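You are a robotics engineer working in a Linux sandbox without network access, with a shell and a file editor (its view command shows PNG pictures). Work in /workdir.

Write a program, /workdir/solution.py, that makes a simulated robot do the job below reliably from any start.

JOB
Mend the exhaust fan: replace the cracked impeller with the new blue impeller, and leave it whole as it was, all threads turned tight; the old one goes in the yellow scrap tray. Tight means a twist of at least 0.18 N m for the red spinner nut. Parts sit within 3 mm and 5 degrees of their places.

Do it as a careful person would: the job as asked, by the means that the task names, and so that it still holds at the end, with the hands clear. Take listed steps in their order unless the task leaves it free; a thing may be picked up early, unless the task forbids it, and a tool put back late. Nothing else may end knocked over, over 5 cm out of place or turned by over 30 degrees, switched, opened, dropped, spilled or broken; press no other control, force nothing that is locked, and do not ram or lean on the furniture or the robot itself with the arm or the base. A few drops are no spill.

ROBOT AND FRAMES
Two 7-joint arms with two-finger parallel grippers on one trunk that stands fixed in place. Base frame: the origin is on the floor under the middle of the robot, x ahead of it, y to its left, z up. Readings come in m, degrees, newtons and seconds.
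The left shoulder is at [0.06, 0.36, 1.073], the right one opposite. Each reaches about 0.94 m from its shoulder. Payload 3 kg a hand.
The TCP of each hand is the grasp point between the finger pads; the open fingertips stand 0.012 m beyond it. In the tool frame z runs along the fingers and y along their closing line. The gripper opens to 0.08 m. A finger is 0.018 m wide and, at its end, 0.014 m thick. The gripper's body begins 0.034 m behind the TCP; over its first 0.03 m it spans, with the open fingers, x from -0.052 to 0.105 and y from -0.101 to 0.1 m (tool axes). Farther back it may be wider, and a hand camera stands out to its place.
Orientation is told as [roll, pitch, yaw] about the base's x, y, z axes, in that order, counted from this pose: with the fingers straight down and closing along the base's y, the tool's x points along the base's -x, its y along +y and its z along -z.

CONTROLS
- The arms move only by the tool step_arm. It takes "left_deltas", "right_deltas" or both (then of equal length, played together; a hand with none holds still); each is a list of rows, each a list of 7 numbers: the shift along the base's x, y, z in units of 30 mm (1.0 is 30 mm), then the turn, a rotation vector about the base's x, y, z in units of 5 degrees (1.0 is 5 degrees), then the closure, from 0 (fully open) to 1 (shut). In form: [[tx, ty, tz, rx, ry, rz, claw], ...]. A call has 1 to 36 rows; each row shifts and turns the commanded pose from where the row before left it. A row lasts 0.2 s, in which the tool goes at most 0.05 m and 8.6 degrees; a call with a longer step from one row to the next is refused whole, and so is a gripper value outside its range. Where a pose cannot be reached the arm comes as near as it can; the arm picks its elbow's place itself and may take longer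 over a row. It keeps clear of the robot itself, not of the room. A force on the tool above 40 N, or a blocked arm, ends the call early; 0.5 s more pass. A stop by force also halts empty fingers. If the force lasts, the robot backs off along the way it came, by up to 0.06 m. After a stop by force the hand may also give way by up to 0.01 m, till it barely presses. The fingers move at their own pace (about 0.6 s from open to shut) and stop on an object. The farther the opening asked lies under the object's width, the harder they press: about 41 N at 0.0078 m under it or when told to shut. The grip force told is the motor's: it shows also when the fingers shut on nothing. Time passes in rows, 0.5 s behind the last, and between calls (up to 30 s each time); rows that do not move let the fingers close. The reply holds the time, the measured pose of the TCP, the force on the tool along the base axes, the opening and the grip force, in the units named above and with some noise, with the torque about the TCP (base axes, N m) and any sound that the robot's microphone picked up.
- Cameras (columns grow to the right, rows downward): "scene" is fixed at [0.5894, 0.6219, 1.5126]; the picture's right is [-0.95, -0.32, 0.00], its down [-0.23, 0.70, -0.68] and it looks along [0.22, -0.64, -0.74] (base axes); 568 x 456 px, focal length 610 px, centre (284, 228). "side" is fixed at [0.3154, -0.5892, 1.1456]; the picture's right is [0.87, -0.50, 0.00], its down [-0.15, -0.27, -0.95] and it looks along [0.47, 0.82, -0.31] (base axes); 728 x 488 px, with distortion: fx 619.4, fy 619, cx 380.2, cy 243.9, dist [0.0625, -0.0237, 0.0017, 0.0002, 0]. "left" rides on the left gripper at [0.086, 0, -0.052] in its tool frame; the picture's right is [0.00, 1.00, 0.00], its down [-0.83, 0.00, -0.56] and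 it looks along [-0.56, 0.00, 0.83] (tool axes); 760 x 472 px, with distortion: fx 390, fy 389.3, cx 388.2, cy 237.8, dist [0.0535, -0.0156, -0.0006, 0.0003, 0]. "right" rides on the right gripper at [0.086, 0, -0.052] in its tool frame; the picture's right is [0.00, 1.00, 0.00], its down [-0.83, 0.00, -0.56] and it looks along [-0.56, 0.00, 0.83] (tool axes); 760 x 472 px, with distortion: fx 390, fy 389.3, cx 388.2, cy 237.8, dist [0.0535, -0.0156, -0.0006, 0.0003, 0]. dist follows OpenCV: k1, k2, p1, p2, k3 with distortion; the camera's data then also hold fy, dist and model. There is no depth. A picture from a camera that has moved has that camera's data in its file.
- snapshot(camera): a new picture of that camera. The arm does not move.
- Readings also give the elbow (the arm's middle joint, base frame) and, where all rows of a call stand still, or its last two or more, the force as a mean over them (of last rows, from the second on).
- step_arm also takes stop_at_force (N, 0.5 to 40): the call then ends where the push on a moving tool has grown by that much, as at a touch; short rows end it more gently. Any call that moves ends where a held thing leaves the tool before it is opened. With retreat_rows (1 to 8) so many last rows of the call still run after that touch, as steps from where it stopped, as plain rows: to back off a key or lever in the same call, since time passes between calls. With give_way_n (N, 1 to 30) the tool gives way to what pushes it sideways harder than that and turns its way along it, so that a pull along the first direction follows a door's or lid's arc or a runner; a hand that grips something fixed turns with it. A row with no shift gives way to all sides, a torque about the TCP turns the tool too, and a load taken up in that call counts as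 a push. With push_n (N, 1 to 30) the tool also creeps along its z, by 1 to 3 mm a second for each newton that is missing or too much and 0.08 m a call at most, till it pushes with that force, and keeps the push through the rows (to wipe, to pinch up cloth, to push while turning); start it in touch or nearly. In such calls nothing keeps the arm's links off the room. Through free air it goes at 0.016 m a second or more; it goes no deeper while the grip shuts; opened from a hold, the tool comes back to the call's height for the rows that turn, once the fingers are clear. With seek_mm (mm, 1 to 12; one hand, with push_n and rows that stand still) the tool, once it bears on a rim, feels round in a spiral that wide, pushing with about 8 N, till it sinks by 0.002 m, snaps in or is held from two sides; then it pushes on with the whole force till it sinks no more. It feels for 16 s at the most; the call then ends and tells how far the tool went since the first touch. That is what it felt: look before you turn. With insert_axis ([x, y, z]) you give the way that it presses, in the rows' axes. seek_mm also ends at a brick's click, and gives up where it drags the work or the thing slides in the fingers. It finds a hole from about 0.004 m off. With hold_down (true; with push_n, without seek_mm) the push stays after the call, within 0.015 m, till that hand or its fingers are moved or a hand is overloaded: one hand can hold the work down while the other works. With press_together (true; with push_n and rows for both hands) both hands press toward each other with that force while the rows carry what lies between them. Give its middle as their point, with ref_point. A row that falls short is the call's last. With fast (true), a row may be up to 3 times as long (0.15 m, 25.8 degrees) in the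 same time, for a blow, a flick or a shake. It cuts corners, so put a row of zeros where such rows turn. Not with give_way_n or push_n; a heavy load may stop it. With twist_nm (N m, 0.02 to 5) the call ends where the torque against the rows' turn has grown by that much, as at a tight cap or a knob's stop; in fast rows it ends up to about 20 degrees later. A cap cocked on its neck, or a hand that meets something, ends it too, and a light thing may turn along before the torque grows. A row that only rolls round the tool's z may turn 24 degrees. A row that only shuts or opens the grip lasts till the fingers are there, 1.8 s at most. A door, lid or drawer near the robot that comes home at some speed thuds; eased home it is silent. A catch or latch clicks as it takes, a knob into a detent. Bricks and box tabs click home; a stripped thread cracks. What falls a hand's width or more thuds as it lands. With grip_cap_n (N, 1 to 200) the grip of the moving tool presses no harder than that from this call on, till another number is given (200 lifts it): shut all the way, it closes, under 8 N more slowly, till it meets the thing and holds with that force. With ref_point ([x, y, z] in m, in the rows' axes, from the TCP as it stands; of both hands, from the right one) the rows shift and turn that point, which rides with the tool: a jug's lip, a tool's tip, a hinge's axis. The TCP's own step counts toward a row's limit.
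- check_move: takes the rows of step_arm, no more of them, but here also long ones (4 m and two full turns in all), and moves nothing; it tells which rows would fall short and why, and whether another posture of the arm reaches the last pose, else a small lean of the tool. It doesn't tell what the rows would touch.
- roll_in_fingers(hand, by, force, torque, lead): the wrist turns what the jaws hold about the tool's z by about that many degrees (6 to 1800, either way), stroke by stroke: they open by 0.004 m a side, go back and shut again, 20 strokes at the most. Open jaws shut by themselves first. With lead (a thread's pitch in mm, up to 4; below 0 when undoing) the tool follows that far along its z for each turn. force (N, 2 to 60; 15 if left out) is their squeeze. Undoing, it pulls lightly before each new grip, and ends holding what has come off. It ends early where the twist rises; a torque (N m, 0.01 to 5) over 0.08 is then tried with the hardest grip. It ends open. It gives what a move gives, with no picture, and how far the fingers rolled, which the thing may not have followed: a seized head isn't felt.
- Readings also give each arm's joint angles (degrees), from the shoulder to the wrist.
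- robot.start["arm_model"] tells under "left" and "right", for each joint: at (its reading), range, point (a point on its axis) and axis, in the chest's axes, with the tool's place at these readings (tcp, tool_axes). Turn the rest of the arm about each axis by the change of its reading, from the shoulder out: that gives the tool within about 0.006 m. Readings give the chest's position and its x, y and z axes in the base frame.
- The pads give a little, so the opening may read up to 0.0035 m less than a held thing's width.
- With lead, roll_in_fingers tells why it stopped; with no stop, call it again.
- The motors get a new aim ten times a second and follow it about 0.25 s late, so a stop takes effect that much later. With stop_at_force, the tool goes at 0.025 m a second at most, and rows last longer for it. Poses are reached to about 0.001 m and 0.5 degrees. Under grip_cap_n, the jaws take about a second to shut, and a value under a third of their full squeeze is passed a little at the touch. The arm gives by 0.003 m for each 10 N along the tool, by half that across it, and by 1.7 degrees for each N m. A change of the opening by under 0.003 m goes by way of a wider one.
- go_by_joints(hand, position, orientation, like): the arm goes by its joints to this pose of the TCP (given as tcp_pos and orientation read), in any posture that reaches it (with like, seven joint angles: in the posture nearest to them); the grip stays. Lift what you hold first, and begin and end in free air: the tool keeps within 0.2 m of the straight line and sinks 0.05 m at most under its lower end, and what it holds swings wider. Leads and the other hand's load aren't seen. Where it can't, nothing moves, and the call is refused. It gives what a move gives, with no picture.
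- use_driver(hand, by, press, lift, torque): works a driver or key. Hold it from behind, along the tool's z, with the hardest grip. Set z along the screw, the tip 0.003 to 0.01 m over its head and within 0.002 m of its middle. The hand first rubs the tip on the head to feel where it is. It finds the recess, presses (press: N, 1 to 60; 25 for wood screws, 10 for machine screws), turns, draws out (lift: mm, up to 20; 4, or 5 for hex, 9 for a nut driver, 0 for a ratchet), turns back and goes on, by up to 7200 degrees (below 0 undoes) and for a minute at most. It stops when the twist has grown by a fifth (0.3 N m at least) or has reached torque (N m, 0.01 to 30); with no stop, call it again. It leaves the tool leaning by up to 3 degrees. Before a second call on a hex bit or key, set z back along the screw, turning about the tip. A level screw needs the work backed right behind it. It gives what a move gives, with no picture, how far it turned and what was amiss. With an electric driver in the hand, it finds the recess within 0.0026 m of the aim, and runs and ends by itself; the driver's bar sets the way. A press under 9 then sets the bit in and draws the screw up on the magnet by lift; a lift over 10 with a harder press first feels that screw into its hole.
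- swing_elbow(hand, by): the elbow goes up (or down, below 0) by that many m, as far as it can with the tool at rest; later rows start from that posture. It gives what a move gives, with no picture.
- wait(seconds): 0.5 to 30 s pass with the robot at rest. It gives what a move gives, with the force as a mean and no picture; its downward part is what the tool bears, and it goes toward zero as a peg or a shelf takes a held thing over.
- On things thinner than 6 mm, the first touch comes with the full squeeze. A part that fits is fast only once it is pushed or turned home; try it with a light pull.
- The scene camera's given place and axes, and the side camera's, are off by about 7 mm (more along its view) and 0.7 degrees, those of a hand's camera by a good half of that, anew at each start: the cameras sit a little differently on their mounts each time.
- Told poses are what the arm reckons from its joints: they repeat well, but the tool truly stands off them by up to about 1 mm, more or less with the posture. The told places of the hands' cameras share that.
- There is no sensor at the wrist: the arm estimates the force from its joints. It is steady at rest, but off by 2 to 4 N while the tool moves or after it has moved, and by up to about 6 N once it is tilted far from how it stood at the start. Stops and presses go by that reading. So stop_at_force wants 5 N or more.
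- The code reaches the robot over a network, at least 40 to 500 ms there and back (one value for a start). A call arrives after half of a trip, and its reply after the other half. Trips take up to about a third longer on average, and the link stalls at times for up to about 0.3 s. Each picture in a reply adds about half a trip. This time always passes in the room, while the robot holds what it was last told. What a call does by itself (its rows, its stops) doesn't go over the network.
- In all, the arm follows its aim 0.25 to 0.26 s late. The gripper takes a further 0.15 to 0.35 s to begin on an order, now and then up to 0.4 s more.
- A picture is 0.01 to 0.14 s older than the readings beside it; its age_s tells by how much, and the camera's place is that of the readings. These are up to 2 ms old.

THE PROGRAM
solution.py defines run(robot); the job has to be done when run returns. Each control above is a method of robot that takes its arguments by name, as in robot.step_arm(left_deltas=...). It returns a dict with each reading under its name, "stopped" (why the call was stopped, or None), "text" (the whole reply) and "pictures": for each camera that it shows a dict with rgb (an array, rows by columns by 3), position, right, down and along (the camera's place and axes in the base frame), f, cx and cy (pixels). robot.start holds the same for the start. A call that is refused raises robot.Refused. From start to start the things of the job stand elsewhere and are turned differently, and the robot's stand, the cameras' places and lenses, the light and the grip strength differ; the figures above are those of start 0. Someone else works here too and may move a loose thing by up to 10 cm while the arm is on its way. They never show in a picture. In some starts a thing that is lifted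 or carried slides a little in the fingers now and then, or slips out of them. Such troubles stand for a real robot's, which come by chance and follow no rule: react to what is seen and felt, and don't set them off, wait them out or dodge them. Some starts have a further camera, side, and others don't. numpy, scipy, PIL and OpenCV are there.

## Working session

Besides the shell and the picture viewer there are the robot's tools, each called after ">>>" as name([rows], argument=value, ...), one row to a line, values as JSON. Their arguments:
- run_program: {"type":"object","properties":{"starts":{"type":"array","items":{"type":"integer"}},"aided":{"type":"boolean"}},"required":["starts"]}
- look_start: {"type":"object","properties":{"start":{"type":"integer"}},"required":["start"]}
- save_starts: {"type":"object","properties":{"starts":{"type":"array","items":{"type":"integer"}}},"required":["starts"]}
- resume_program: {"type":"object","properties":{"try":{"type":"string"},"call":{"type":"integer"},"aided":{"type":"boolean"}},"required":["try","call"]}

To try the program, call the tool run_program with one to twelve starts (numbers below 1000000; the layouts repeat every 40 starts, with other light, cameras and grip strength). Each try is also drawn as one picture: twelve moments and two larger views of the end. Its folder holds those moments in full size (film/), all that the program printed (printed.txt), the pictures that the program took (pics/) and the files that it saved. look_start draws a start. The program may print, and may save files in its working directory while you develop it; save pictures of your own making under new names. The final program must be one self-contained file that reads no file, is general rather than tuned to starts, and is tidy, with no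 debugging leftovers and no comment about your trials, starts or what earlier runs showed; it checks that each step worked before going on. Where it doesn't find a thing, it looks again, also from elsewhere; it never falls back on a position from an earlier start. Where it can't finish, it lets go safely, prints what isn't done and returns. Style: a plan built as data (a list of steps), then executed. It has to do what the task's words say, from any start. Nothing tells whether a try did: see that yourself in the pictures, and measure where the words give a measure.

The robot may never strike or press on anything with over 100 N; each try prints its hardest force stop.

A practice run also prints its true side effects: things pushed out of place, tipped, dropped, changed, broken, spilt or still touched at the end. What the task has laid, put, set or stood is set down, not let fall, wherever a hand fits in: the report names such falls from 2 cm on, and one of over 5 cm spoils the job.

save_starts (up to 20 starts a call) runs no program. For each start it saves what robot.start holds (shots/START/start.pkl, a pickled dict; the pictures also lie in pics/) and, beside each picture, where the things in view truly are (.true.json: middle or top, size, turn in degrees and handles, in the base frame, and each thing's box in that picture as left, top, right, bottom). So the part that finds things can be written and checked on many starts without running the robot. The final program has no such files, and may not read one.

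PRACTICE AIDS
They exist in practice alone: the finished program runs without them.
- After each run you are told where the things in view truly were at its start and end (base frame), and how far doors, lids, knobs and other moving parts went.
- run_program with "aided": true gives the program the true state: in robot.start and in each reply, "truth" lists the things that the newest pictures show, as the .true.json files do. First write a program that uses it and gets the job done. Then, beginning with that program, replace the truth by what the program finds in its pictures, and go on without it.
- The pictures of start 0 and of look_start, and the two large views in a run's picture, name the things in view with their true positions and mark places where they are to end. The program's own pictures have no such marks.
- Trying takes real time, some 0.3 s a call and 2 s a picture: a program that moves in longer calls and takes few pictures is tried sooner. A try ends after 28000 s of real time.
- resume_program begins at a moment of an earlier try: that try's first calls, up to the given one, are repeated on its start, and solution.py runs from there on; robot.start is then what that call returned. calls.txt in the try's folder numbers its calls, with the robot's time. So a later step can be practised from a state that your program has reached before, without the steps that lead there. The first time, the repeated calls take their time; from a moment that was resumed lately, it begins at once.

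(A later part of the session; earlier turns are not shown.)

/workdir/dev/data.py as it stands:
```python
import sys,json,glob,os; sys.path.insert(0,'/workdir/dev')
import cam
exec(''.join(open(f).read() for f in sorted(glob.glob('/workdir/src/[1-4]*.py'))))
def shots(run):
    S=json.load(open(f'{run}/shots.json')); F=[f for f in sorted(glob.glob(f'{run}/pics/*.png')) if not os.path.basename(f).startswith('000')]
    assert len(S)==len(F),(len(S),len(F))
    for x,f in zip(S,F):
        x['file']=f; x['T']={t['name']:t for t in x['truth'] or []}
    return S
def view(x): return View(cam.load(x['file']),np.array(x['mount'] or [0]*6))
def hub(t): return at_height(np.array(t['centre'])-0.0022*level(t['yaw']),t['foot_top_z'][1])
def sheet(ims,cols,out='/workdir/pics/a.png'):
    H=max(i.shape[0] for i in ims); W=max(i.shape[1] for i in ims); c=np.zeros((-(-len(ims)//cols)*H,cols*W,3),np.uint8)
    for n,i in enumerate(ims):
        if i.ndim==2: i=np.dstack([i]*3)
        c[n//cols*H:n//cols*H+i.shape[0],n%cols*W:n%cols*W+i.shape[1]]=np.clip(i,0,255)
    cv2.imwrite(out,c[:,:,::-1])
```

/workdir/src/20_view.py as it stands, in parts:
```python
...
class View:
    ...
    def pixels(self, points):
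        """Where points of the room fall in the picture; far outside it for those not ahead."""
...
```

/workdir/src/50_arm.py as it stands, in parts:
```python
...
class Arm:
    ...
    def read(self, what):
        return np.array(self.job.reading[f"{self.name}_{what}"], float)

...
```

```bash
cd /workdir; grep -A12 "^DROP" runs/025_start30/log.txt | cut -c1-220; grep -A22 "^DROP nut tip" runs/025_start33/log.txt | cut -c1-200; cat > /tmp/t.py <<'E'
exec(open('/workdir/dev/data.py').read())
ims=[]
for run in ['025_start30','025_start39']:
    n=0
    for x in shots('/workdir/runs/'+run):
        t=x['T'].get('cracked impeller')
        if t and t['tilt']>5 and x['camera']!='scene' and t['centre'][2]>0.8:
            v=view(x); u=v.pixels(t['centre']).astype(int)
            if 100<u[0]<660 and 60<u[1]<410 and n<4:
                n+=1; print(x['file'][-28:],t['centre'],t['tilt'],t['foot_top_z'],t['yaw'])
                ims.append(cv2.resize(v.rgb[max(0,u[1]-100):u[1]+100,u[0]-100:u[0]+100],None,fx=1.6,fy=1.6,interpolation=cv2.INTER_CUBIC))
sheet(ims,4)
E
python3 /tmp/t.py
```

```text
DROP old aside [0.0016,-0.0295,0.0435]
!! the cracked impeller slipped out of the fingers [0.4493,0.3603,1.0731] [0.6861,-0.0689,0.8759] []
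    true [0.73,0.613,0.88] -90 0 true [0.63,-0.094,0.806] 105 0 true [0.6899,-0.0618,0.774] -88 30 true [0.6992,0.1472,0.74] -33 0 true [0.695,-0.215,0.74] -90 0
== put the cracked impeller in the scrap tray 221.2000
found scrap tray [0.6932,-0.2149,0.744] 0.0000 0.0000 true [0.695,-0.215,0.74] -90 0
found cracked impeller [0.6718,-0.0454,0.747] 0.0000 0.0000 true [0.6899,-0.0618,0.774] -88 30
carry cracked impeller right 0 [7.,63.] 0.0320
again None true [0.6899,-0.0618,0.774] -88 30
!! the cracked impeller is no longer where it was seen [0.4495,0.3602,1.073] [0.672,-0.0453,0.8489] []
    true [0.73,0.613,0.88] -90 0 true [0.63,-0.094,0.806] 105 0 true [0.6899,-0.0618,0.774] -88 30 true [0.6992,0.1472,0.74] -33 0 true [0.695,-0.215,0.74] -90 0
== put the cracked impeller in the scrap tray 235.9000
found scrap tray [0.6932,-0.2149,0.744] 0.0000 0.0000 true [0.695,-0.215,0.74] -90 0
carry cracked impeller right 0 [27.,63.] 0.0320
DROP nut tip [0.0001,-0.0002,0.0092]
!! the spinner nut slipped out of the fingers [0.6849,0.0599,0.8435] [0.4499,-0.3597,1.0729] []
    true [0.738,0.708,0.88] -91 0 true [0.685,0.06,0.812] 99 0 true [0.693,-0.1131,0.744] -24 0 true [0.6858,0.0602,0.774] 56 0 true [0.695,-0.115,0.74] -90 0
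== screw the nut on and tighten it 467.3000
found spinner nut [0.6842,0.0599,0.8142] 0.0000 0.0000 true [0.685,0.06,0.812] 95 0
carry spinner nut left 0 [19.] 0.0150
axis [-0.0001,-0.,0.0002]
!! the wrist was stopped at the nut: stopped in row 5 (left hand): the force on the tool passed its limit at 40 N (the readings are from after the stop); the commanded pose is now the measured one [0.
    true [0.738,0.708,0.88] -91 0 true [0.685,0.06,0.812] 99 0 true [0.693,-0.1131,0.744] -24 0 true [0.6858,0.0602,0.774] 56 0 true [0.695,-0.115,0.74] -90 0
== screw the nut on and tighten it 506.7000
found spinner nut [0.6839,0.0599,0.8142] 0.0000 0.0000 true [0.685,0.06,0.812] 99 0
carry spinner nut left 0 [19.] 0.0150
axis [0.,-0.,0.0002]
  . pull 0.0039 [-0.5,-0.1,-1.1] 39.2
strokes 1
set down spinner nut [0.0008,-0.0002,-0.0023]
found spinner nut [0.6332,0.1096,0.8072] 0.0000 0.0000 true [0.634,0.11,0.806] 99 0
carry spinner nut left 0 [-61.] 0.0135
again [0.6329,0.1096,0.8072] true [0.634,0.11,0.806] 99 0
seek [0.0002,-0.0001,-0.001] ['the left : [0.0, 0.0, -0.0001]', 'stops so far: 1, the hardest at 40 N', ' 3 (left hand): it sank and bears again, or is held from two sides']
first [0.0001,-0.0002,-0.0014] None
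  . turn 229.1002 [-0.,0.,0.0007] [1.5,1.2,-1.1]  []
  . turn 229.0000 [-0.0001,0.,0.0005] [1.1,-2.2,-0.1]  []
5_start30/pics/111_right.png [0.69, -0.064, 0.813] 30 [0.774, 0.852] -88.0
5_start30/pics/113_right.png [0.69, -0.064, 0.813] 30 [0.774, 0.852] -88.0
5_start30/pics/117_right.png [0.69, -0.064, 0.813] 30 [0.774, 0.852] -88.0
5_start30/pics/122_right.png [0.69, -0.064, 0.813] 30 [0.774, 0.852] -88.0
5_start39/pics/108_right.png [0.739, -0.116, 0.816] 45 [0.767, 0.865] -73.0
5_start39/pics/110_right.png [0.739, -0.116, 0.816] 45 [0.767, 0.865] -73.0
5_start39/pics/113_right.png [0.739, -0.116, 0.816] 45 [0.767, 0.865] -73.0
5_start39/pics/115_right.png [0.739, -0.116, 0.816] 45 [0.767, 0.865] -73.0
```

View /workdir/pics/a.png

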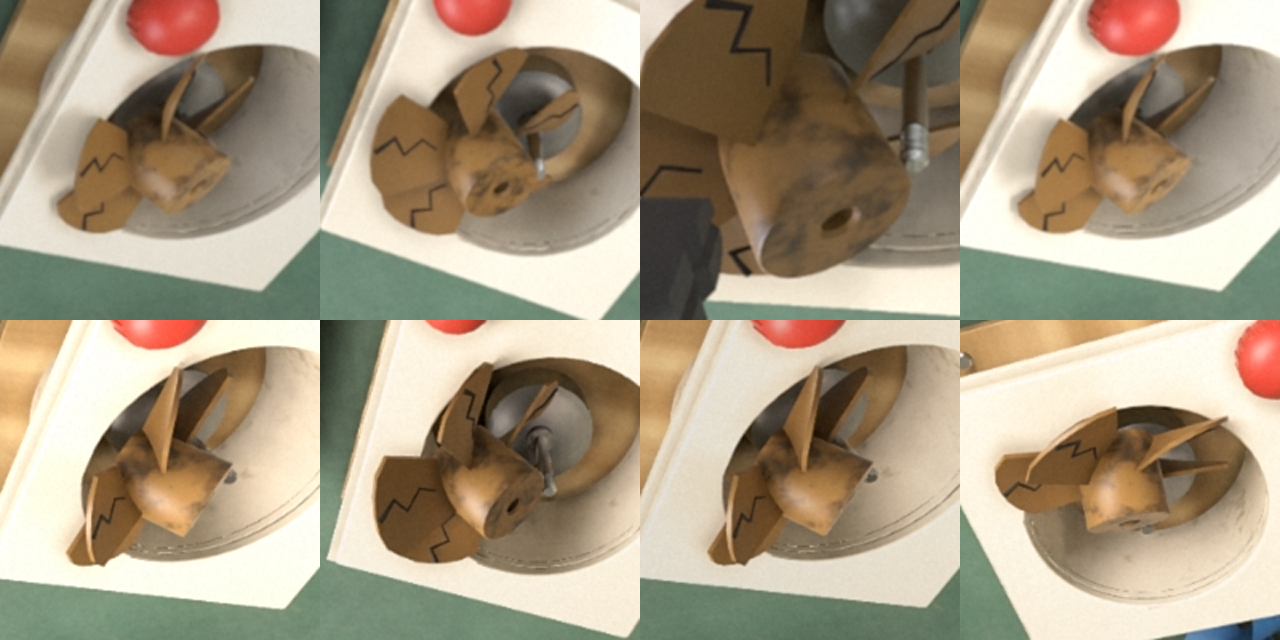

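```bash
cd /workdir; grep -A22 "^DROP grille over" runs/025_start22/log.txt | cut -c1-200; grep -A8 "^DROP grille over" runs/025_start28/log.txt | cut -c1-200;  grep -A6 "^DROP new aside" runs/025_start31/log.txt | cut -c1-200; grep -h "^DROP\|^!!" -A1 runs/025_start33/log.txt runs/025_start26/log.txt | cut -c1-200 | head -30
```

```text
DROP grille over [0.0008,0.,0.043]
!! the grille slipped out of the fingers [0.7271,0.3983,0.9717] [0.4493,-0.3598,1.0731] []
    true [0.737,0.507,0.88] -90 0 true [0.685,-0.14,0.806] 92 0 true [0.6928,-0.3162,0.744] -56 0 true [0.6848,-0.1406,0.774] -11 0 true [0.695,-0.315,0.74] -90 0
== put the grille on 448.0000
found grille [0.7374,0.5075,0.8792] -0.0788 0.2142 true [0.737,0.507,0.88] -90 0
carry grille left 4 [-0.,-0.,0.] 0.0461
again [0.7376,0.5074,0.8791] true [0.737,0.507,0.88] -90 0
!! the grille slipped out of the fingers [0.7299,0.4079,0.973] [0.449,-0.3613,1.0729] [' 7 (left hand): the held thing left the tool']
    true [0.74,0.509,0.88] -91 0 true [0.685,-0.14,0.806] 92 0 true [0.6928,-0.3162,0.744] -56 0 true [0.6848,-0.1406,0.774] -11 0 true [0.695,-0.315,0.74] -90 0
== put the grille on 464.2000
found grille [0.7396,0.5089,0.8793] -1.3737 0.2330 true [0.74,0.509,0.88] -91 0
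carry grille left 4 [-1.,-0.,0.] 0.0461
again [0.7398,0.5091,0.8792] true [0.74,0.509,0.88] -91 0
held [-0.0003,0.0004,-0.0195] 0.2848 0.5217
pressed [0.,0.0005,-0.0002] ['heard: snap', ' 12 (left hand): the force on the tool changed by as much as was asked; the commanded pose']
found grille [0.6852,-0.1399,0.7996] -0.0895 0.1640 true [0.685,-0.14,0.8] -90 0
== clear the hands 494.1000
DROP grille over [0.0002,0.0011,0.0436]
!! the grille slipped out of the fingers [0.6849,-0.1383,0.8755] [0.4501,-0.3601,1.0731] []
    true [0.685,-0.14,0.801] -90 0 true [0.685,-0.14,0.806] 91 0 true [0.6933,-0.3146,0.744] -40 0 true [0.685,-0.14,0.774] 63 0 true [0.695,-0.315,0.74] -90 0
== put the grille on 440.4000
found grille [0.6857,-0.139,0.8008] -0.0126 0.1980 true [0.685,-0.14,0.801] -90 0
== clear the hands 442.8000
DROP new aside [-0.0003,-0.0006,0.0431]
!! the new impeller slipped out of the fingers [0.7334,0.0102,0.8751] [0.4504,-0.3588,1.0724] []
    true [0.786,0.659,0.88] -90 0 true [0.683,0.062,0.806] 102 0 true [0.7439,-0.1664,0.744] -15 0 true [0.7351,0.0101,0.774] 119 0 true [0.745,-0.165,0.74] -90 0
== fit the new impeller 256.3000
found new impeller [0.7346,0.0092,0.7736] 0.0000 0.0000 true [0.7351,0.0101,0.774] 119 0
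== screw the nut on and tighten it 257.9000
found spinner nut [0.681,0.0619,0.8066] 0.0000 0.0000 true [0.683,0.062,0.806] 102 0
DROP grille up [-0.0002,-0.001,0.0562]
!! the grille slipped out of the fingers [0.6851,0.0592,0.8889] [0.45,-0.3601,1.0722] []
    true [0.685,0.06,0.801] -90 0 true [0.685,0.06,0.806] -90 0 true [0.685,0.0602,0.774] -90 0 true [0.6261,0.226,0.74] 28 0 true [0.695,-0.115,0.74] -90 0
--
DROP old above [-0.0002,0.0002,0.0437]
!! the cracked impeller slipped out of the fingers [0.4502,0.3603,1.0723] [0.685,0.0605,0.8764] []
    true [0.738,0.708,0.88] -91 0 true [0.634,0.111,0.806] 97 0 true [0.6852,0.0602,0.774] -94 0 true [0.6261,0.226,0.74] 28 0 true [0.695,-0.115,0.74] -90 0
--
DROP nut tip [0.0001,-0.0002,0.0092]
!! the spinner nut slipped out of the fingers [0.6849,0.0599,0.8435] [0.4499,-0.3597,1.0729] []
    true [0.738,0.708,0.88] -91 0 true [0.685,0.06,0.812] 99 0 true [0.693,-0.1131,0.744] -24 0 true [0.6858,0.0602,0.774] 56 0 true [0.695,-0.115,0.74] -90 0
--
!! the wrist was stopped at the nut: stopped in row 5 (left hand): the force on the tool passed its limit at 40 N (the readings are from after the stop); the commanded pose is now the measured one [0.
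    true [0.738,0.708,0.88] -91 0 true [0.685,0.06,0.812] 99 0 true [0.693,-0.1131,0.744] -24 0 true [0.6858,0.0602,0.774] 56 0 true [0.695,-0.115,0.74] -90 0
--
DROP grille up [0.0003,-0.0005,0.0566]
!! the grille slipped out of the fingers [0.7351,-0.0408,0.8887] [0.4497,-0.36,1.0732] []
    true [0.735,-0.04,0.801] -90 0 true [0.735,-0.04,0.806] -90 0 true [0.735,-0.0398,0.774] -90 0 true [0.6478,0.1214,0.74] -11 0 true [0.745,-0.215,0.74] -90 0
--
DROP old tray [0.0068,-0.1741,-0.0341]
!! the cracked impeller slipped out of the fingers [0.4509,0.3598,1.0728] [0.7421,-0.2137,0.7985] []
    true [0.779,0.613,0.88] -90 0 true [0.682,-0.092,0.806] 102 0 true [0.7425,-0.2144,0.744] -46 0 true [0.6478,0.1214,0.74] -11 0 true [0.745,-0.215,0.74] -90 0
--
DROP nut tip [0.0002,0.0002,0.0094]
!! the spinner nut slipped out of the fingers [0.4495,0.3595,1.0725] [0.7356,-0.0396,0.8435] []
    true [0.779,0.613,0.88] -90 0 true [0.735,-0.04,0.812] 97 0 true [0.7415,-0.2144,0.744] -46 0 true [0.7347,-0.0402,0.774] -55 0 true [0.745,-0.215,0.74] -90 0
```

```bash
cd /workdir; ls; wc -l src/*.py dev/*; cat dev/build.sh
```

```text
dev
m_left_a.png
m_scene_a.png
m_side.png
mont.py
pics
runs
shots
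solution.py
src
start0
tab.py
z1.png
   50 src/10_head.py
   72 src/20_view.py
  111 src/30_grille.py
  137 src/40_things.py
  175 src/50_arm.py
  218 src/60_job.py
  368 src/70_steps.py
   40 src/90_run.py
   43 dev/aid.py
   45 dev/base.py
    1 dev/build.sh
   34 dev/cam.py
   17 dev/data.py
   53 dev/drop.py
   16 dev/e1.py
   22 dev/e2.py
   20 dev/e3.py
   18 dev/e4.py
   14 dev/e5.py
   13 dev/e6.py
   12 dev/m.py
   17 dev/plan.py
 1496 total
cd /workdir; cat src/*.py dev/aid.py > solution.py; python -c "import ast;ast.parse(open('solution.py').read())"
```

```bash
cd /workdir; cat src/10_head.py src/20_view.py src/30_grille.py
```

```text
"""Mends the exhaust fan: grille off, spinner nut off, old impeller into the scrap tray,
new impeller onto the shaft, nut tight, grille on.  Lengths are in m, angles in degrees."""
from collections import namedtuple
from contextlib import suppress
from functools import lru_cache
from itertools import product

import cv2
import numpy as np
from scipy.ndimage import map_coordinates
from scipy.optimize import least_squares
from scipy.spatial.transform import Rotation

UP = np.array([0.0, 0.0, 1.0])

GRILLE_HALF, GRILLE_DEPTH, KNOB_WIDTH = 0.075, 0.0325, 0.042
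GRILLE_BARS = ((0.030, 0.034), (0.041, 0.045), (0.052, 0.056), (0.062, GRILLE_HALF))
NUT_WIDTH, NUT_HEIGHT, NUT_MIDDLE, NUT_PITCH = 0.026, 0.019, 0.0068, 0.001
HUB_WIDTH, HUB_HEIGHT, BORE_RADIUS = 0.0315, 0.032, 0.0033
TRAY_HALF, TRAY_HEIGHT, TRAY_FLOOR = 0.065, 0.025, 0.004
FLANGE_CORNER, DUCT_RADIUS = 0.052, 0.051
TIGHT_NM = 0.18

# Levels of the fan, counted from the face of its grille.
SHAFT_TOP, FLANGE, HUB_TOP, TABLE = -0.0185, -0.0255, -0.0265, -0.0925


class Trouble(Exception):
    """A step did not work out; it may be tried again."""


def turn_z(angle):
    return Rotation.from_euler("z", angle, degrees=True).as_matrix()


def wrap(angle, period=360.0):
    return (angle + period / 2) % period - period / 2


def level(heading):
    return turn_z(heading)[:, 0]


def at_height(point, z):
    return np.array([point[0], point[1], z])


def apart(a, b):
    return float(np.hypot(a[0] - b[0], a[1] - b[1]))


# ---------------------------------------------------------------------------- pictures

class View:
    """A picture and its camera; `mount` corrects the told camera pose (shift, turn; camera axes)."""

    def __init__(self, picture, mount=np.zeros(6)):
        self.picture = picture
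        self.rgb = picture["rgb"]
        u, _, vt = np.linalg.svd(np.array([picture[k] for k in ("right", "down", "along")], float))
        self.eye = np.asarray(picture["position"], float) + mount[:3] @ (u @ vt)
        self.axes = Rotation.from_rotvec(mount[3:]).as_matrix() @ u @ vt
        self.lens = np.array([[picture["f"], 0, picture["cx"]],
                              [0, picture.get("fy", picture["f"]), picture["cy"]], [0, 0, 1]], float)
        self.dist = np.array(picture.get("dist", np.zeros(5)), float)

    def pixels(self, points):
        """Where points of the room fall in the picture; far outside it for those not ahead."""
        q = (np.asarray(points, float) - self.eye) @ self.axes.T
        depth = np.maximum(q[..., 2], 1e-6)
        x, y = np.clip(q[..., 0] / depth, -1.5, 1.5), np.clip(q[..., 1] / depth, -1.5, 1.5)
        k1, k2, p1, p2, k3 = self.dist
        r2 = x * x + y * y
        swell = 1 + r2 * (k1 + r2 * (k2 + r2 * k3))
        bent = np.stack([x * swell + 2 * p1 * x * y + p2 * (r2 + 2 * x * x),
                         y * swell + p1 * (r2 + 2 * y * y) + 2 * p2 * x * y], -1)
        return bent * np.diag(self.lens)[:2] + self.lens[:2, 2]

    def inside(self, pixels, margin=2):
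        rows, columns = self.rgb.shape[:2]
        return np.all((pixels >= margin) & (pixels <= np.array([columns, rows]) - 1 - margin), axis=-1)

    def rays(self, pixels):
        flat = cv2.undistortPoints(np.array(pixels, float).reshape(-1, 1, 2), self.lens, self.dist)[:, 0]
        return np.c_[flat, np.ones(len(flat))] @ self.axes

    def along_ray(self, point, z):
        """The place at height `z` that shows where `point` does."""
        return self.eye + (point - self.eye) * (z - self.eye[2]) / (point[2] - self.eye[2])

    def plan(self, centre, half, cell):
        """The level plane through `centre` seen from above: colours, what is in view, the cells' places."""
        steps = np.arange(-round(half / cell), round(half / cell) + 1) * cell
        places = np.stack(np.meshgrid(steps, steps, [0.0], indexing="ij"), -1)[:, :, 0] + centre
        pixels = self.pixels(places).astype(np.float32)
        colours = cv2.remap(self.rgb, pixels[..., 0], pixels[..., 1], cv2.INTER_LINEAR,
                            borderMode=cv2.BORDER_REPLICATE)
        return colours.astype(np.float32), self.inside(pixels), places


def blur(image, sigma):
    return cv2.GaussianBlur(image.astype(np.float32), (0, 0), sigma)


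Pose = namedtuple("Pose", "pos axes")


def yaw_of(pose):
    return float(np.degrees(np.arctan2(pose.axes[1, 0], pose.axes[0, 0])))


def tilt_of(pose):
    return float(np.degrees(np.arccos(min(1.0, pose.axes[2, 2]))))


def placed(pose, points):
    return points @ pose.axes.T + pose.pos


def nudged(pose, change):
    return Pose(pose.pos + change[:3], Rotation.from_rotvec(change[3:]).as_matrix() @ pose.axes)


def stripes(image, cell):
    """The detail of an image at the louvres' scale, with its contrast evened out."""
    band = blur(image, 0.001 / cell) - blur(image, 0.004 / cell)
    return band / np.sqrt(blur(band ** 2, 0.008 / cell) + 0.002 * image.max() ** 2 + 1e-9)


@lru_cache(maxsize=None)
def louvre_pattern(yaw, cell):
    """The stripes of the grille's face seen from above, as a matched filter."""
    fine, cells = 4, 2 * round(GRILLE_HALF / cell) + 1
    steps = (np.arange(cells * fine) - (cells * fine - 1) / 2) * cell / fine
    ring = np.abs(np.stack(np.meshgrid(steps, steps, indexing="ij"), -1) @ turn_z(yaw)[:2, :2]).max(-1)
    solid = ring < GRILLE_BARS[0][1]
    for inner, outer in GRILLE_BARS:
        solid |= (ring > inner) & (ring < outer)
    pattern = stripes(cv2.resize(solid.astype(np.float32), (cells, cells), interpolation=cv2.INTER_AREA), cell)
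    return pattern / np.sum(pattern ** 2)


def spot_grille(view, near, half, rise, cell=0.0015):
    """The best match of the louvres within `half` of a place and `rise` of its height: score and pose."""
    best = (0.0, None)
    step = max(0.003, 0.03 * (view.eye[2] - near[2]))
    for lift in np.arange(-round(rise / step), round(rise / step) + 1) * step:
        colours, seen, places = view.plan(near + lift * UP, half + GRILLE_HALF, cell)
        image = stripes(colours.mean(-1), cell) * seen
        for yaw in range(-45, 45, 5):
            match = cv2.filter2D(image, -1, louvre_pattern(yaw, cell), borderType=cv2.BORDER_CONSTANT)
            peak = np.unravel_index(match.argmax(), match.shape)
            if match[peak] > best[0]:
                best = (float(match[peak]), Pose(places[peak], turn_z(yaw)))
    return best


def louvre_edges():
    """Points on the edges of the grille's face, each with the direction from solid to open."""
    points, normals = [], []
    for side in (turn_z(a) for a in (0, 90, 180, 270)):
        for bar in GRILLE_BARS:
            for radius, sign in zip(bar, (-1, 1)):
                for along in np.arange(0.007, radius - 0.004, 0.004):
                    points += [side @ [radius, along, 0], side @ [radius, -along, 0]]
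                    normals += [side[:, 0] * sign] * 2
    return np.array(points), np.array(normals)


def fit_grille(view, pose):
    """Fits the face's edges to the picture, starting at `pose`: the share of them found, and the pose."""
    grey = blur(view.rgb.mean(-1), 0.7)
    points, normals = louvre_edges()
    share = 0.0
    for span in (0.004, 0.003, 0.002, 0.0012, 0.0012):
        offsets = np.linspace(-span, span, 33)
        lines = view.pixels(placed(pose, points[:, None] + normals[:, None] * offsets[:, None]))
        shown = view.inside(lines).all(1)
        drop = -np.gradient(map_coordinates(grey, [lines[..., 1], lines[..., 0]], order=1), offsets, axis=1)
        strongest = drop.max(1, keepdims=True)
        weights = np.maximum(drop - 0.75 * strongest, 0) + 1e-9
        where = weights @ offsets / weights.sum(1)
        found = shown & (strongest[:, 0] > 8000) & (np.abs(where) < 0.85 * span)
        if found.sum() < 60:
            return 0.0, pose
        marks = view.pixels(placed(pose, points + normals * where[:, None]))[found]
        rays, inner, across = view.rays(marks), points[found], normals[found]

        def misses(change):
            trial = nudged(pose, change)
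            eye, ways = (view.eye - trial.pos) @ trial.axes, rays @ trial.axes
            return 1000 * np.sum((eye - ways * eye[2] / ways[:, 2:] - inner) * across, 1)

        fit = least_squares(misses, np.zeros(6), loss="cauchy", f_scale=span * 200, x_scale=[1] * 3 + [15] * 3)
        pose = nudged(pose, fit.x)
        share = float(np.sum(np.abs(fit.fun) < 0.6) / shown.sum())
    return share, pose


def measure_grille(view, near, half, rise):
    """The pose of the grille's face near a place, or None."""
    _, guess = spot_grille(view, near, half, rise)
    if guess is None:
        return None
    share, pose = fit_grille(view, guess)
    return pose if share > 0.45 else None


def measure_held_grille(view, expected):
    """The pose of the face of a grille in the fingers, which may have slid down in them, or None."""
    fits = [fit_grille(view, Pose(expected.pos - slid * UP, expected.axes)) for slid in (0, 0.003, 0.006, 0.009)]
    share, pose = max(fits, key=lambda fit: fit[0])
    return pose if share > 0.4 else None


def calibrate(sightings, felt_height=None):
    """From views of the resting grille with its fitted poses: the camera's mount and the grille's pose."""
    corners = np.array([[x, y, 0] for x in (-0.05, 0.05) for y in (-0.05, 0.05)])
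    first = sightings[0][1]
    seen = [view.pixels(placed(Pose(pose.pos, pose.axes @ turn_z(90 * round((yaw_of(first) - yaw_of(pose)) / 90))),
                               corners)) for view, pose in sightings]

    def misses(x):
        face = placed(Pose(x[6:9], turn_z(x[9])), corners)
        errors = [View(view.picture, x[:6]).pixels(face) - marks for (view, _), marks in zip(sightings, seen)]
        off_felt = 0 if felt_height is None else x[8] - felt_height
        return np.r_[np.ravel(errors), x[:3] / 0.006, x[3:6] / 0.01, off_felt / 0.0001]

    fit = least_squares(misses, np.r_[np.zeros(6), first.pos, yaw_of(first)], x_scale=[1] * 3 + [5] * 3 + [1] * 3 + [500])
    if np.abs(fit.fun[:-7]).max() > 5:
        raise Trouble("the views of the grille do not agree")
    return fit.x[:6], Pose(fit.x[6:9], turn_z(wrap(fit.x[9], 90)))
```

```bash
cd /workdir; cat src/40_things.py src/50_arm.py
```

```text
def hue_mask(colours, low, high, saturation, value=30):
    """Where the hue lies between two angles and the colour is strong enough."""
    hue, strength, bright = cv2.split(cv2.cvtColor(colours.astype(np.float32), cv2.COLOR_RGB2HSV))
    return ((hue - low) % 360 < high - low) & (strength > saturation) & (bright > value)


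def is_red(colours):
    return hue_mask(colours, -20, 14, 0.45)


def is_blue(colours):
    return hue_mask(colours, 192, 240, 0.3)


def is_brown(colours):
    return hue_mask(colours, 14, 45, 0.35, 20)


def yellowness(colours):
    return (colours[..., :2].min(-1) - colours[..., 2]) / (colours.max(-1) + 10)


def is_wood(colours):
    return hue_mask(colours, 12, 48, 0.1, 60) & (yellowness(colours) < 0.36)


def find_nut(view, near, half):
    """The middle of the red nut within `half` of a place, by its outline's direction and width, or None."""
    red = is_red(blur(view.rgb, 0.8)).astype(np.uint8)
    red = cv2.morphologyEx(red, cv2.MORPH_OPEN, np.ones((5, 5), np.uint8))
    found = []
    for contour in cv2.findContours(red, cv2.RETR_EXTERNAL, cv2.CHAIN_APPROX_NONE)[0]:
        hull = cv2.convexHull(contour)
        if cv2.contourArea(hull) < 200 or cv2.contourArea(contour) < 0.7 * cv2.contourArea(hull):
            continue
        if not view.inside(hull[:, 0]).all():
            continue
        rays = view.rays(hull[:, 0])
        rays /= np.linalg.norm(rays, axis=1, keepdims=True)
        way = rays.mean(0) / np.linalg.norm(rays.mean(0))
        across = np.cross(way, view.axes[1]) if way[2] < -0.99 else np.cross(way, UP)
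        across /= np.linalg.norm(across)
        along = np.cross(way, across)
        outline = (rays @ np.c_[across, along]).astype(np.float32)
        moments = cv2.moments(outline * 1000)
        way = way + (across * moments["m10"] + along * moments["m01"]) / moments["m00"] / 1000
        width, length = np.ptp(outline, axis=0)
        middle = view.eye + way * NUT_WIDTH / width
        if 0.7 < length / width < 1.25 and apart(middle, near) < half and abs(middle[2] - near[2]) < 0.1:
            found.append(middle)
    return min(found, key=lambda middle: np.linalg.norm(middle - near), default=None)


@lru_cache(maxsize=None)
def ring_filters(inner, outer, cell):
    """A ring's mean as a filter, and the two filters that count the edges running along it."""
    steps = np.arange(-np.ceil(outer / cell) - 1, np.ceil(outer / cell) + 2) * cell
    x, y = np.meshgrid(steps, steps, indexing="ij")
    radius, angle = np.hypot(x, y), np.arctan2(y, x)
    ring = np.clip(np.minimum(radius - inner, outer - radius) / cell + 0.5, 0, 1)
    ring /= ring.sum()
    return [f.astype(np.float32) for f in (ring, ring * np.cos(2 * angle), ring * np.sin(2 * angle))]


def hub_scores(colours, cell):
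    """For each cell of a plan: how much it looks like the middle of a hub's top, rim and bore."""
    shade = np.log(blur(colours, 0.0004 / cell) + 12)
    dx, dy = np.gradient(shade, cell * 1000, axis=(0, 1))
    weight = 1 / (np.sum(dx * dx + dy * dy, -1) + 0.003)
    lengthwise, slanted = np.sum(dx * dx - dy * dy, -1) * weight, np.sum(2 * dx * dy, -1) * weight

    def circle(radius):
        _, cosine, sine = ring_filters(radius - 0.0004, radius + 0.0004, cell)
        return cv2.filter2D(lengthwise, -1, cosine) + cv2.filter2D(slanted, -1, sine)

    def mean(inner, outer):
        return cv2.filter2D(shade.mean(-1), -1, ring_filters(inner, outer, cell)[0])

    dark = np.clip((mean(0.005, 0.009) - mean(-1, BORE_RADIUS)) / 0.3, 0, 1)
    return 0.6 * circle(HUB_WIDTH / 2) + 0.2 * circle(BORE_RADIUS) + 0.2 * dark


def find_hub(view, near, half, heights, is_coloured):
    """The middle of an impeller's hub top within `half` of a place, at about one of the heights, or None."""
    def best_on(centre, half, cell):
        colours, seen, places = view.plan(centre, half + HUB_WIDTH, cell)
        share = cv2.filter2D(is_coloured(colours).astype(np.float32), -1, ring_filters(0.006, 0.03, cell)[0])
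        scores = hub_scores(colours, cell) * seen * (share > 0.25)
        scores *= np.linalg.norm((places - centre)[..., :2], axis=-1) <= half
        return scores.max(), tuple(places[np.unravel_index(scores.argmax(), scores.shape)])

    _, rough = max(best_on(at_height(near, z), half, 0.0007) for z in heights)
    score, top = max(best_on(view.along_ray(np.array(rough), rough[2] + lift), 0.004, 0.0004)
                     for lift in np.arange(-0.008, 0.0081, 0.002))
    return np.array(top) if score > 0.58 else None


def find_tray(view, near, half):
    """The pose of the yellow tray's rim on the level of `near`, or None."""
    cell = 0.002
    colours, seen, places = view.plan(near, half + 2 * TRAY_HALF, cell)
    yellow = np.clip(yellowness(colours) / 0.15 - 1.9, 0, 1) * seen
    steps = np.arange(-52, 53) * cell
    best = (0.4, None)
    for yaw in range(-45, 45, 5):
        ring = np.abs(np.stack(np.meshgrid(steps, steps, indexing="ij"), -1) @ turn_z(yaw)[:2, :2]).max(-1)
        inner, outer = (ring > TRAY_HALF - 0.01) & (ring <= TRAY_HALF), (ring > TRAY_HALF) & (ring < TRAY_HALF + 0.008)
        match = cv2.filter2D(yellow, -1, inner / inner.sum() - outer / outer.sum(), borderType=cv2.BORDER_CONSTANT)
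        peak = np.unravel_index(match.argmax(), match.shape)
        if match[peak] > best[0]:
            best = (float(match[peak]), Pose(places[peak], turn_z(yaw)))
    return best[1]


def find_bench(views, near, rise):
    """The level wooden top that a row of views shows around a place: its bare cells, and all cells' places."""
    def compare(z):
        plans = [view.plan(at_height(near, z), 0.36, 0.0015) for view in views]
        woods = [is_wood(blur(colours, 2)) & seen for colours, seen, _ in plans]
        greys = [colours.mean(-1) for colours, _, _ in plans]
        grains = [np.clip(blur(grey, 0.8) - blur(grey, 3), -3, 3) for grey in greys]
        score, top = 0.0, np.zeros_like(woods[0])
        for i in range(1, len(views)):
            wood = woods[i - 1] & woods[i]
            inner = cv2.erode(wood.astype(np.uint8), np.ones((7, 7), np.uint8))
            first, second = grains[i - 1] * inner, grains[i] * inner
            alike = blur(first * second, 7) / np.sqrt(blur(first ** 2, 7) * blur(second ** 2, 7) + 1e-4) * wood
            score += np.mean(alike ** 3)
            if alike.max() > 0.3:
                top |= (alike > 0.3) & (greys[i] > 0.62 * np.median(greys[i][alike > 0.3]))
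        return score, top, plans[0][2]

    z = max(near[2] + np.arange(-rise, rise, 0.008), key=lambda z: compare(z)[0])
    _, top, places = max((compare(z + lift) for lift in (-0.003, 0, 0.003)), key=lambda found: found[0])
    return cv2.medianBlur(top.astype(np.uint8), 15), places


# ---------------------------------------------------------------------------- the arms

FINGERS_DOWN = np.diag([-1.0, 1.0, -1.0])
OPENING, TIP, FINGER_HALF = 0.08, 0.012, 0.009
WRIST_BACK, WRIST_OFFSET, WRIST_RADIUS = 0.207, 0.088, 0.07
EASY_STRETCH, FULL_STRETCH = 0.703, 0.714
HAND_POINTS = np.array(
    [[x, y, z] for x in (-0.025, 0.025) for y in np.linspace(-0.101, 0.101, 9) for z in (-0.034, -0.065, -0.095)]
    + [[-0.052, y, z] for y in (-0.025, 0.025) for z in (-0.034, -0.095)]
    + [[x, y, z] for x in (0.06, 0.085, 0.11) for y in (-0.025, 0.025) for z in (-0.049, -0.095)]
    + [0.06 * level(a) - 0.12 * UP for a in range(0, 360, 45)])


def tool_axes(heading, lean):
    """Fingers down, turned by `heading` and tipped forward by `lean` about their closing line."""
    return turn_z(heading) @ Rotation.from_euler("y", -lean, degrees=True).as_matrix() @ FINGERS_DOWN


def tip_depth(lean):
    """How far the lowest corner of a finger is under the TCP."""
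    return TIP * np.cos(np.radians(lean)) + FINGER_HALF * abs(np.sin(np.radians(lean)))


class Arm:
    """One arm, moved by TCP position, heading and lean."""

    def __init__(self, job, name):
        self.job, self.name = job, name
        self.side = 1 if name == "left" else -1
        self.shoulder = np.array([0.06, 0.36 * self.side, 1.073])
        self.rest = self.shoulder + [0.39, 0, 0]
        self.mount = np.zeros(6)
        self.closure = 0.0
        self.held = None        # the part in the fingers
        self.over_foot = 0.0    # how high the TCP is over that part's foot

    def read(self, what):
        return np.array(self.job.reading[f"{self.name}_{what}"], float)

    @property
    def pos(self):
        return self.read("tcp_pos")

    @property
    def axes(self):
        return Rotation.from_euler("xyz", self.read("orientation"), degrees=True).as_matrix() @ FINGERS_DOWN

    @property
    def heading(self):
        middle = -75 * self.side
        return middle + wrap(np.degrees(np.arctan2(-self.axes[0, 1], self.axes[1, 1])) - middle)

    @property
    def lean(self):
        return float(np.degrees(np.arcsin(self.axes[:, 2] @ level(self.heading))))

    def outward(self, point):
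        return float(np.degrees(np.arctan2(point[1] - self.shoulder[1], point[0] - self.shoulder[0])))

    def wrist(self, point, heading=0.0, lean=0.0):
        """Where the middle of the wrist is with the TCP at a point."""
        along = tool_axes(heading, lean)[:, 2]
        span = point - WRIST_BACK * along - self.shoulder
        sideways = span - along * (span @ along)
        return self.shoulder + span - WRIST_OFFSET * sideways / np.linalg.norm(sideways)

    def stretch(self, point, heading=0.0, lean=0.0):
        return float(np.linalg.norm(self.wrist(point, heading, lean) - self.shoulder))

    def reaches_all_along(self, stops, lean):
        """Whether the arm follows the straight way through (x, y, z, heading) stops at one lean."""
        return all(self.stretch(stop[:3], stop[3], lean) < FULL_STRETCH
                   for stop in np.linspace(stops[:-1], stops[1:], 9).reshape(-1, 4))

    def drawn_in(self, point):
        """The place nearest to a point, and level with it, that the arm reaches with its fingers down."""
        while self.stretch(point) > EASY_STRETCH:
            point = point - 0.005 * level(self.outward(point))
        return point

    # Rows for step_arm.

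    def row(self, shift=np.zeros(3), turn=np.zeros(3)):
        return [*map(float, shift / 0.03), *map(float, turn / 5), self.closure]

    def pause(self, rows):
        return [self.row()] * rows

    def line(self, offset, step=0.002):
        count = max(1, int(np.ceil(np.linalg.norm(offset) / step)))
        return [self.row(offset / count)] * count

    def spin(self, angle, step=23.5):
        count = max(1, int(np.ceil(abs(angle) / step)))
        return [self.row(turn=angle / count * UP)] * count

    def jaws(self, gap):
        self.closure = float(np.clip(1 - gap / OPENING, 0, 1))
        return self.pause(1)

    def path(self, stops, step):
        """Straight lines from the present pose through (position, heading, lean) stops."""
        rows, axes = [], self.axes
        last = np.r_[self.pos, self.heading, self.lean]
        for goal in (np.r_[stop] for stop in stops):
            count = int(np.ceil(max(np.linalg.norm((goal - last)[:3]) / step, np.hypot(*(goal - last)[3:]) / 7, 1e-6)))
            for between in np.linspace(last, goal, count + 1)[1:]:
                turn = Rotation.from_matrix(tool_axes(*between[3:]) @ axes.T).as_rotvec(degrees=True)
                turn *= 8.5 / max(8.5, np.linalg.norm(turn))
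                rows.append(self.row((goal - last)[:3] / count, turn))
                axes = Rotation.from_rotvec(turn, degrees=True).as_matrix() @ axes
            last = goal
        return rows

    # Moves.

    def play(self, rows, **guards):
        """Plays rows; tells why they were stopped, or None."""
        for first in range(0, len(rows), 36):
            self.job.reading = self.job.robot.step_arm(**{f"{self.name}_deltas": rows[first:first + 36]}, **guards)
            stopped = self.job.reading["stopped"]
            if self.held and (self.read("finger_gap") < 0.6 * self.held.width or "left the tool" in (stopped or "")):
                lost, self.held = self.held, None
                self.job.places[lost] = at_height(self.pos, self.job.places[lost][2])
                raise Trouble(f"the {lost.name} slipped out of the fingers")
            if stopped:
                return stopped
        return None

    def go(self, pos, heading=None, lean=None, via=(), step=0.04, within=0.004):
        """Moves through free air and makes sure that the hand got there."""
        goal = (pos, self.heading if heading is None else heading, self.lean if lean is None else lean)
        for stops in ([*via, goal], [goal], [goal]):
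            if self.play(self.path(stops, step) + self.pause(1)):
                raise Trouble(f"the {self.name} arm was stopped: {self.job.reading['stopped']}")
            if np.linalg.norm(self.pos - pos) <= within:
                return
        if np.linalg.norm(self.pos - pos) > 0.005:
            raise Trouble(f"the {self.name} arm does not get to {np.round(pos, 3)}")

    def travel(self, pos, heading, lean, height, **how):
        """Up to `height`, across, and down to the goal; an empty hand stands upright for a wide turn."""
        start, end = at_height(self.pos, max(height, self.pos[2])), at_height(pos, max(height, pos[2]))
        upright = []
        if not self.held and abs(heading - self.heading) > 45:
            upright = [(self.drawn_in(start), self.heading, 0), (self.drawn_in(end), heading, 0)]
        self.go(pos, heading, lean, [(start, self.heading, self.lean), *upright, (end, heading, lean)], **how)

    def lower_to(self, z, force=7):
        """Sinks gently to a height; tells whether something was met on the way."""
        return bool(self.play(self.line((z - self.pos[2]) * UP), stop_at_force=force))

    def open_to(self, gap):
        self.held = None
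        self.play(self.jaws(gap))

    def check_grip(self, part):
        gap = float(self.read("finger_gap"))
        if not part.width - 0.004 < gap < part.width + 0.002:
            raise Trouble(f"the fingers did not close on the {part.name} (gap {gap:.3f} m)")

    def clasp(self, part):
        """Shuts the fingers on a part, and eases the arm over to where a fixed part has drawn it."""
        before, line = self.pos, self.axes[:, 1]
        self.play(self.jaws(0) + self.pause(1))
        self.check_grip(part)
        drawn = line @ (self.pos - before)
        if abs(drawn) > 0.0008:
            self.play(self.line(drawn * line))
        self.held = part

    def look(self):
        return View(self.job.snapshot(self.name), self.mount)
```

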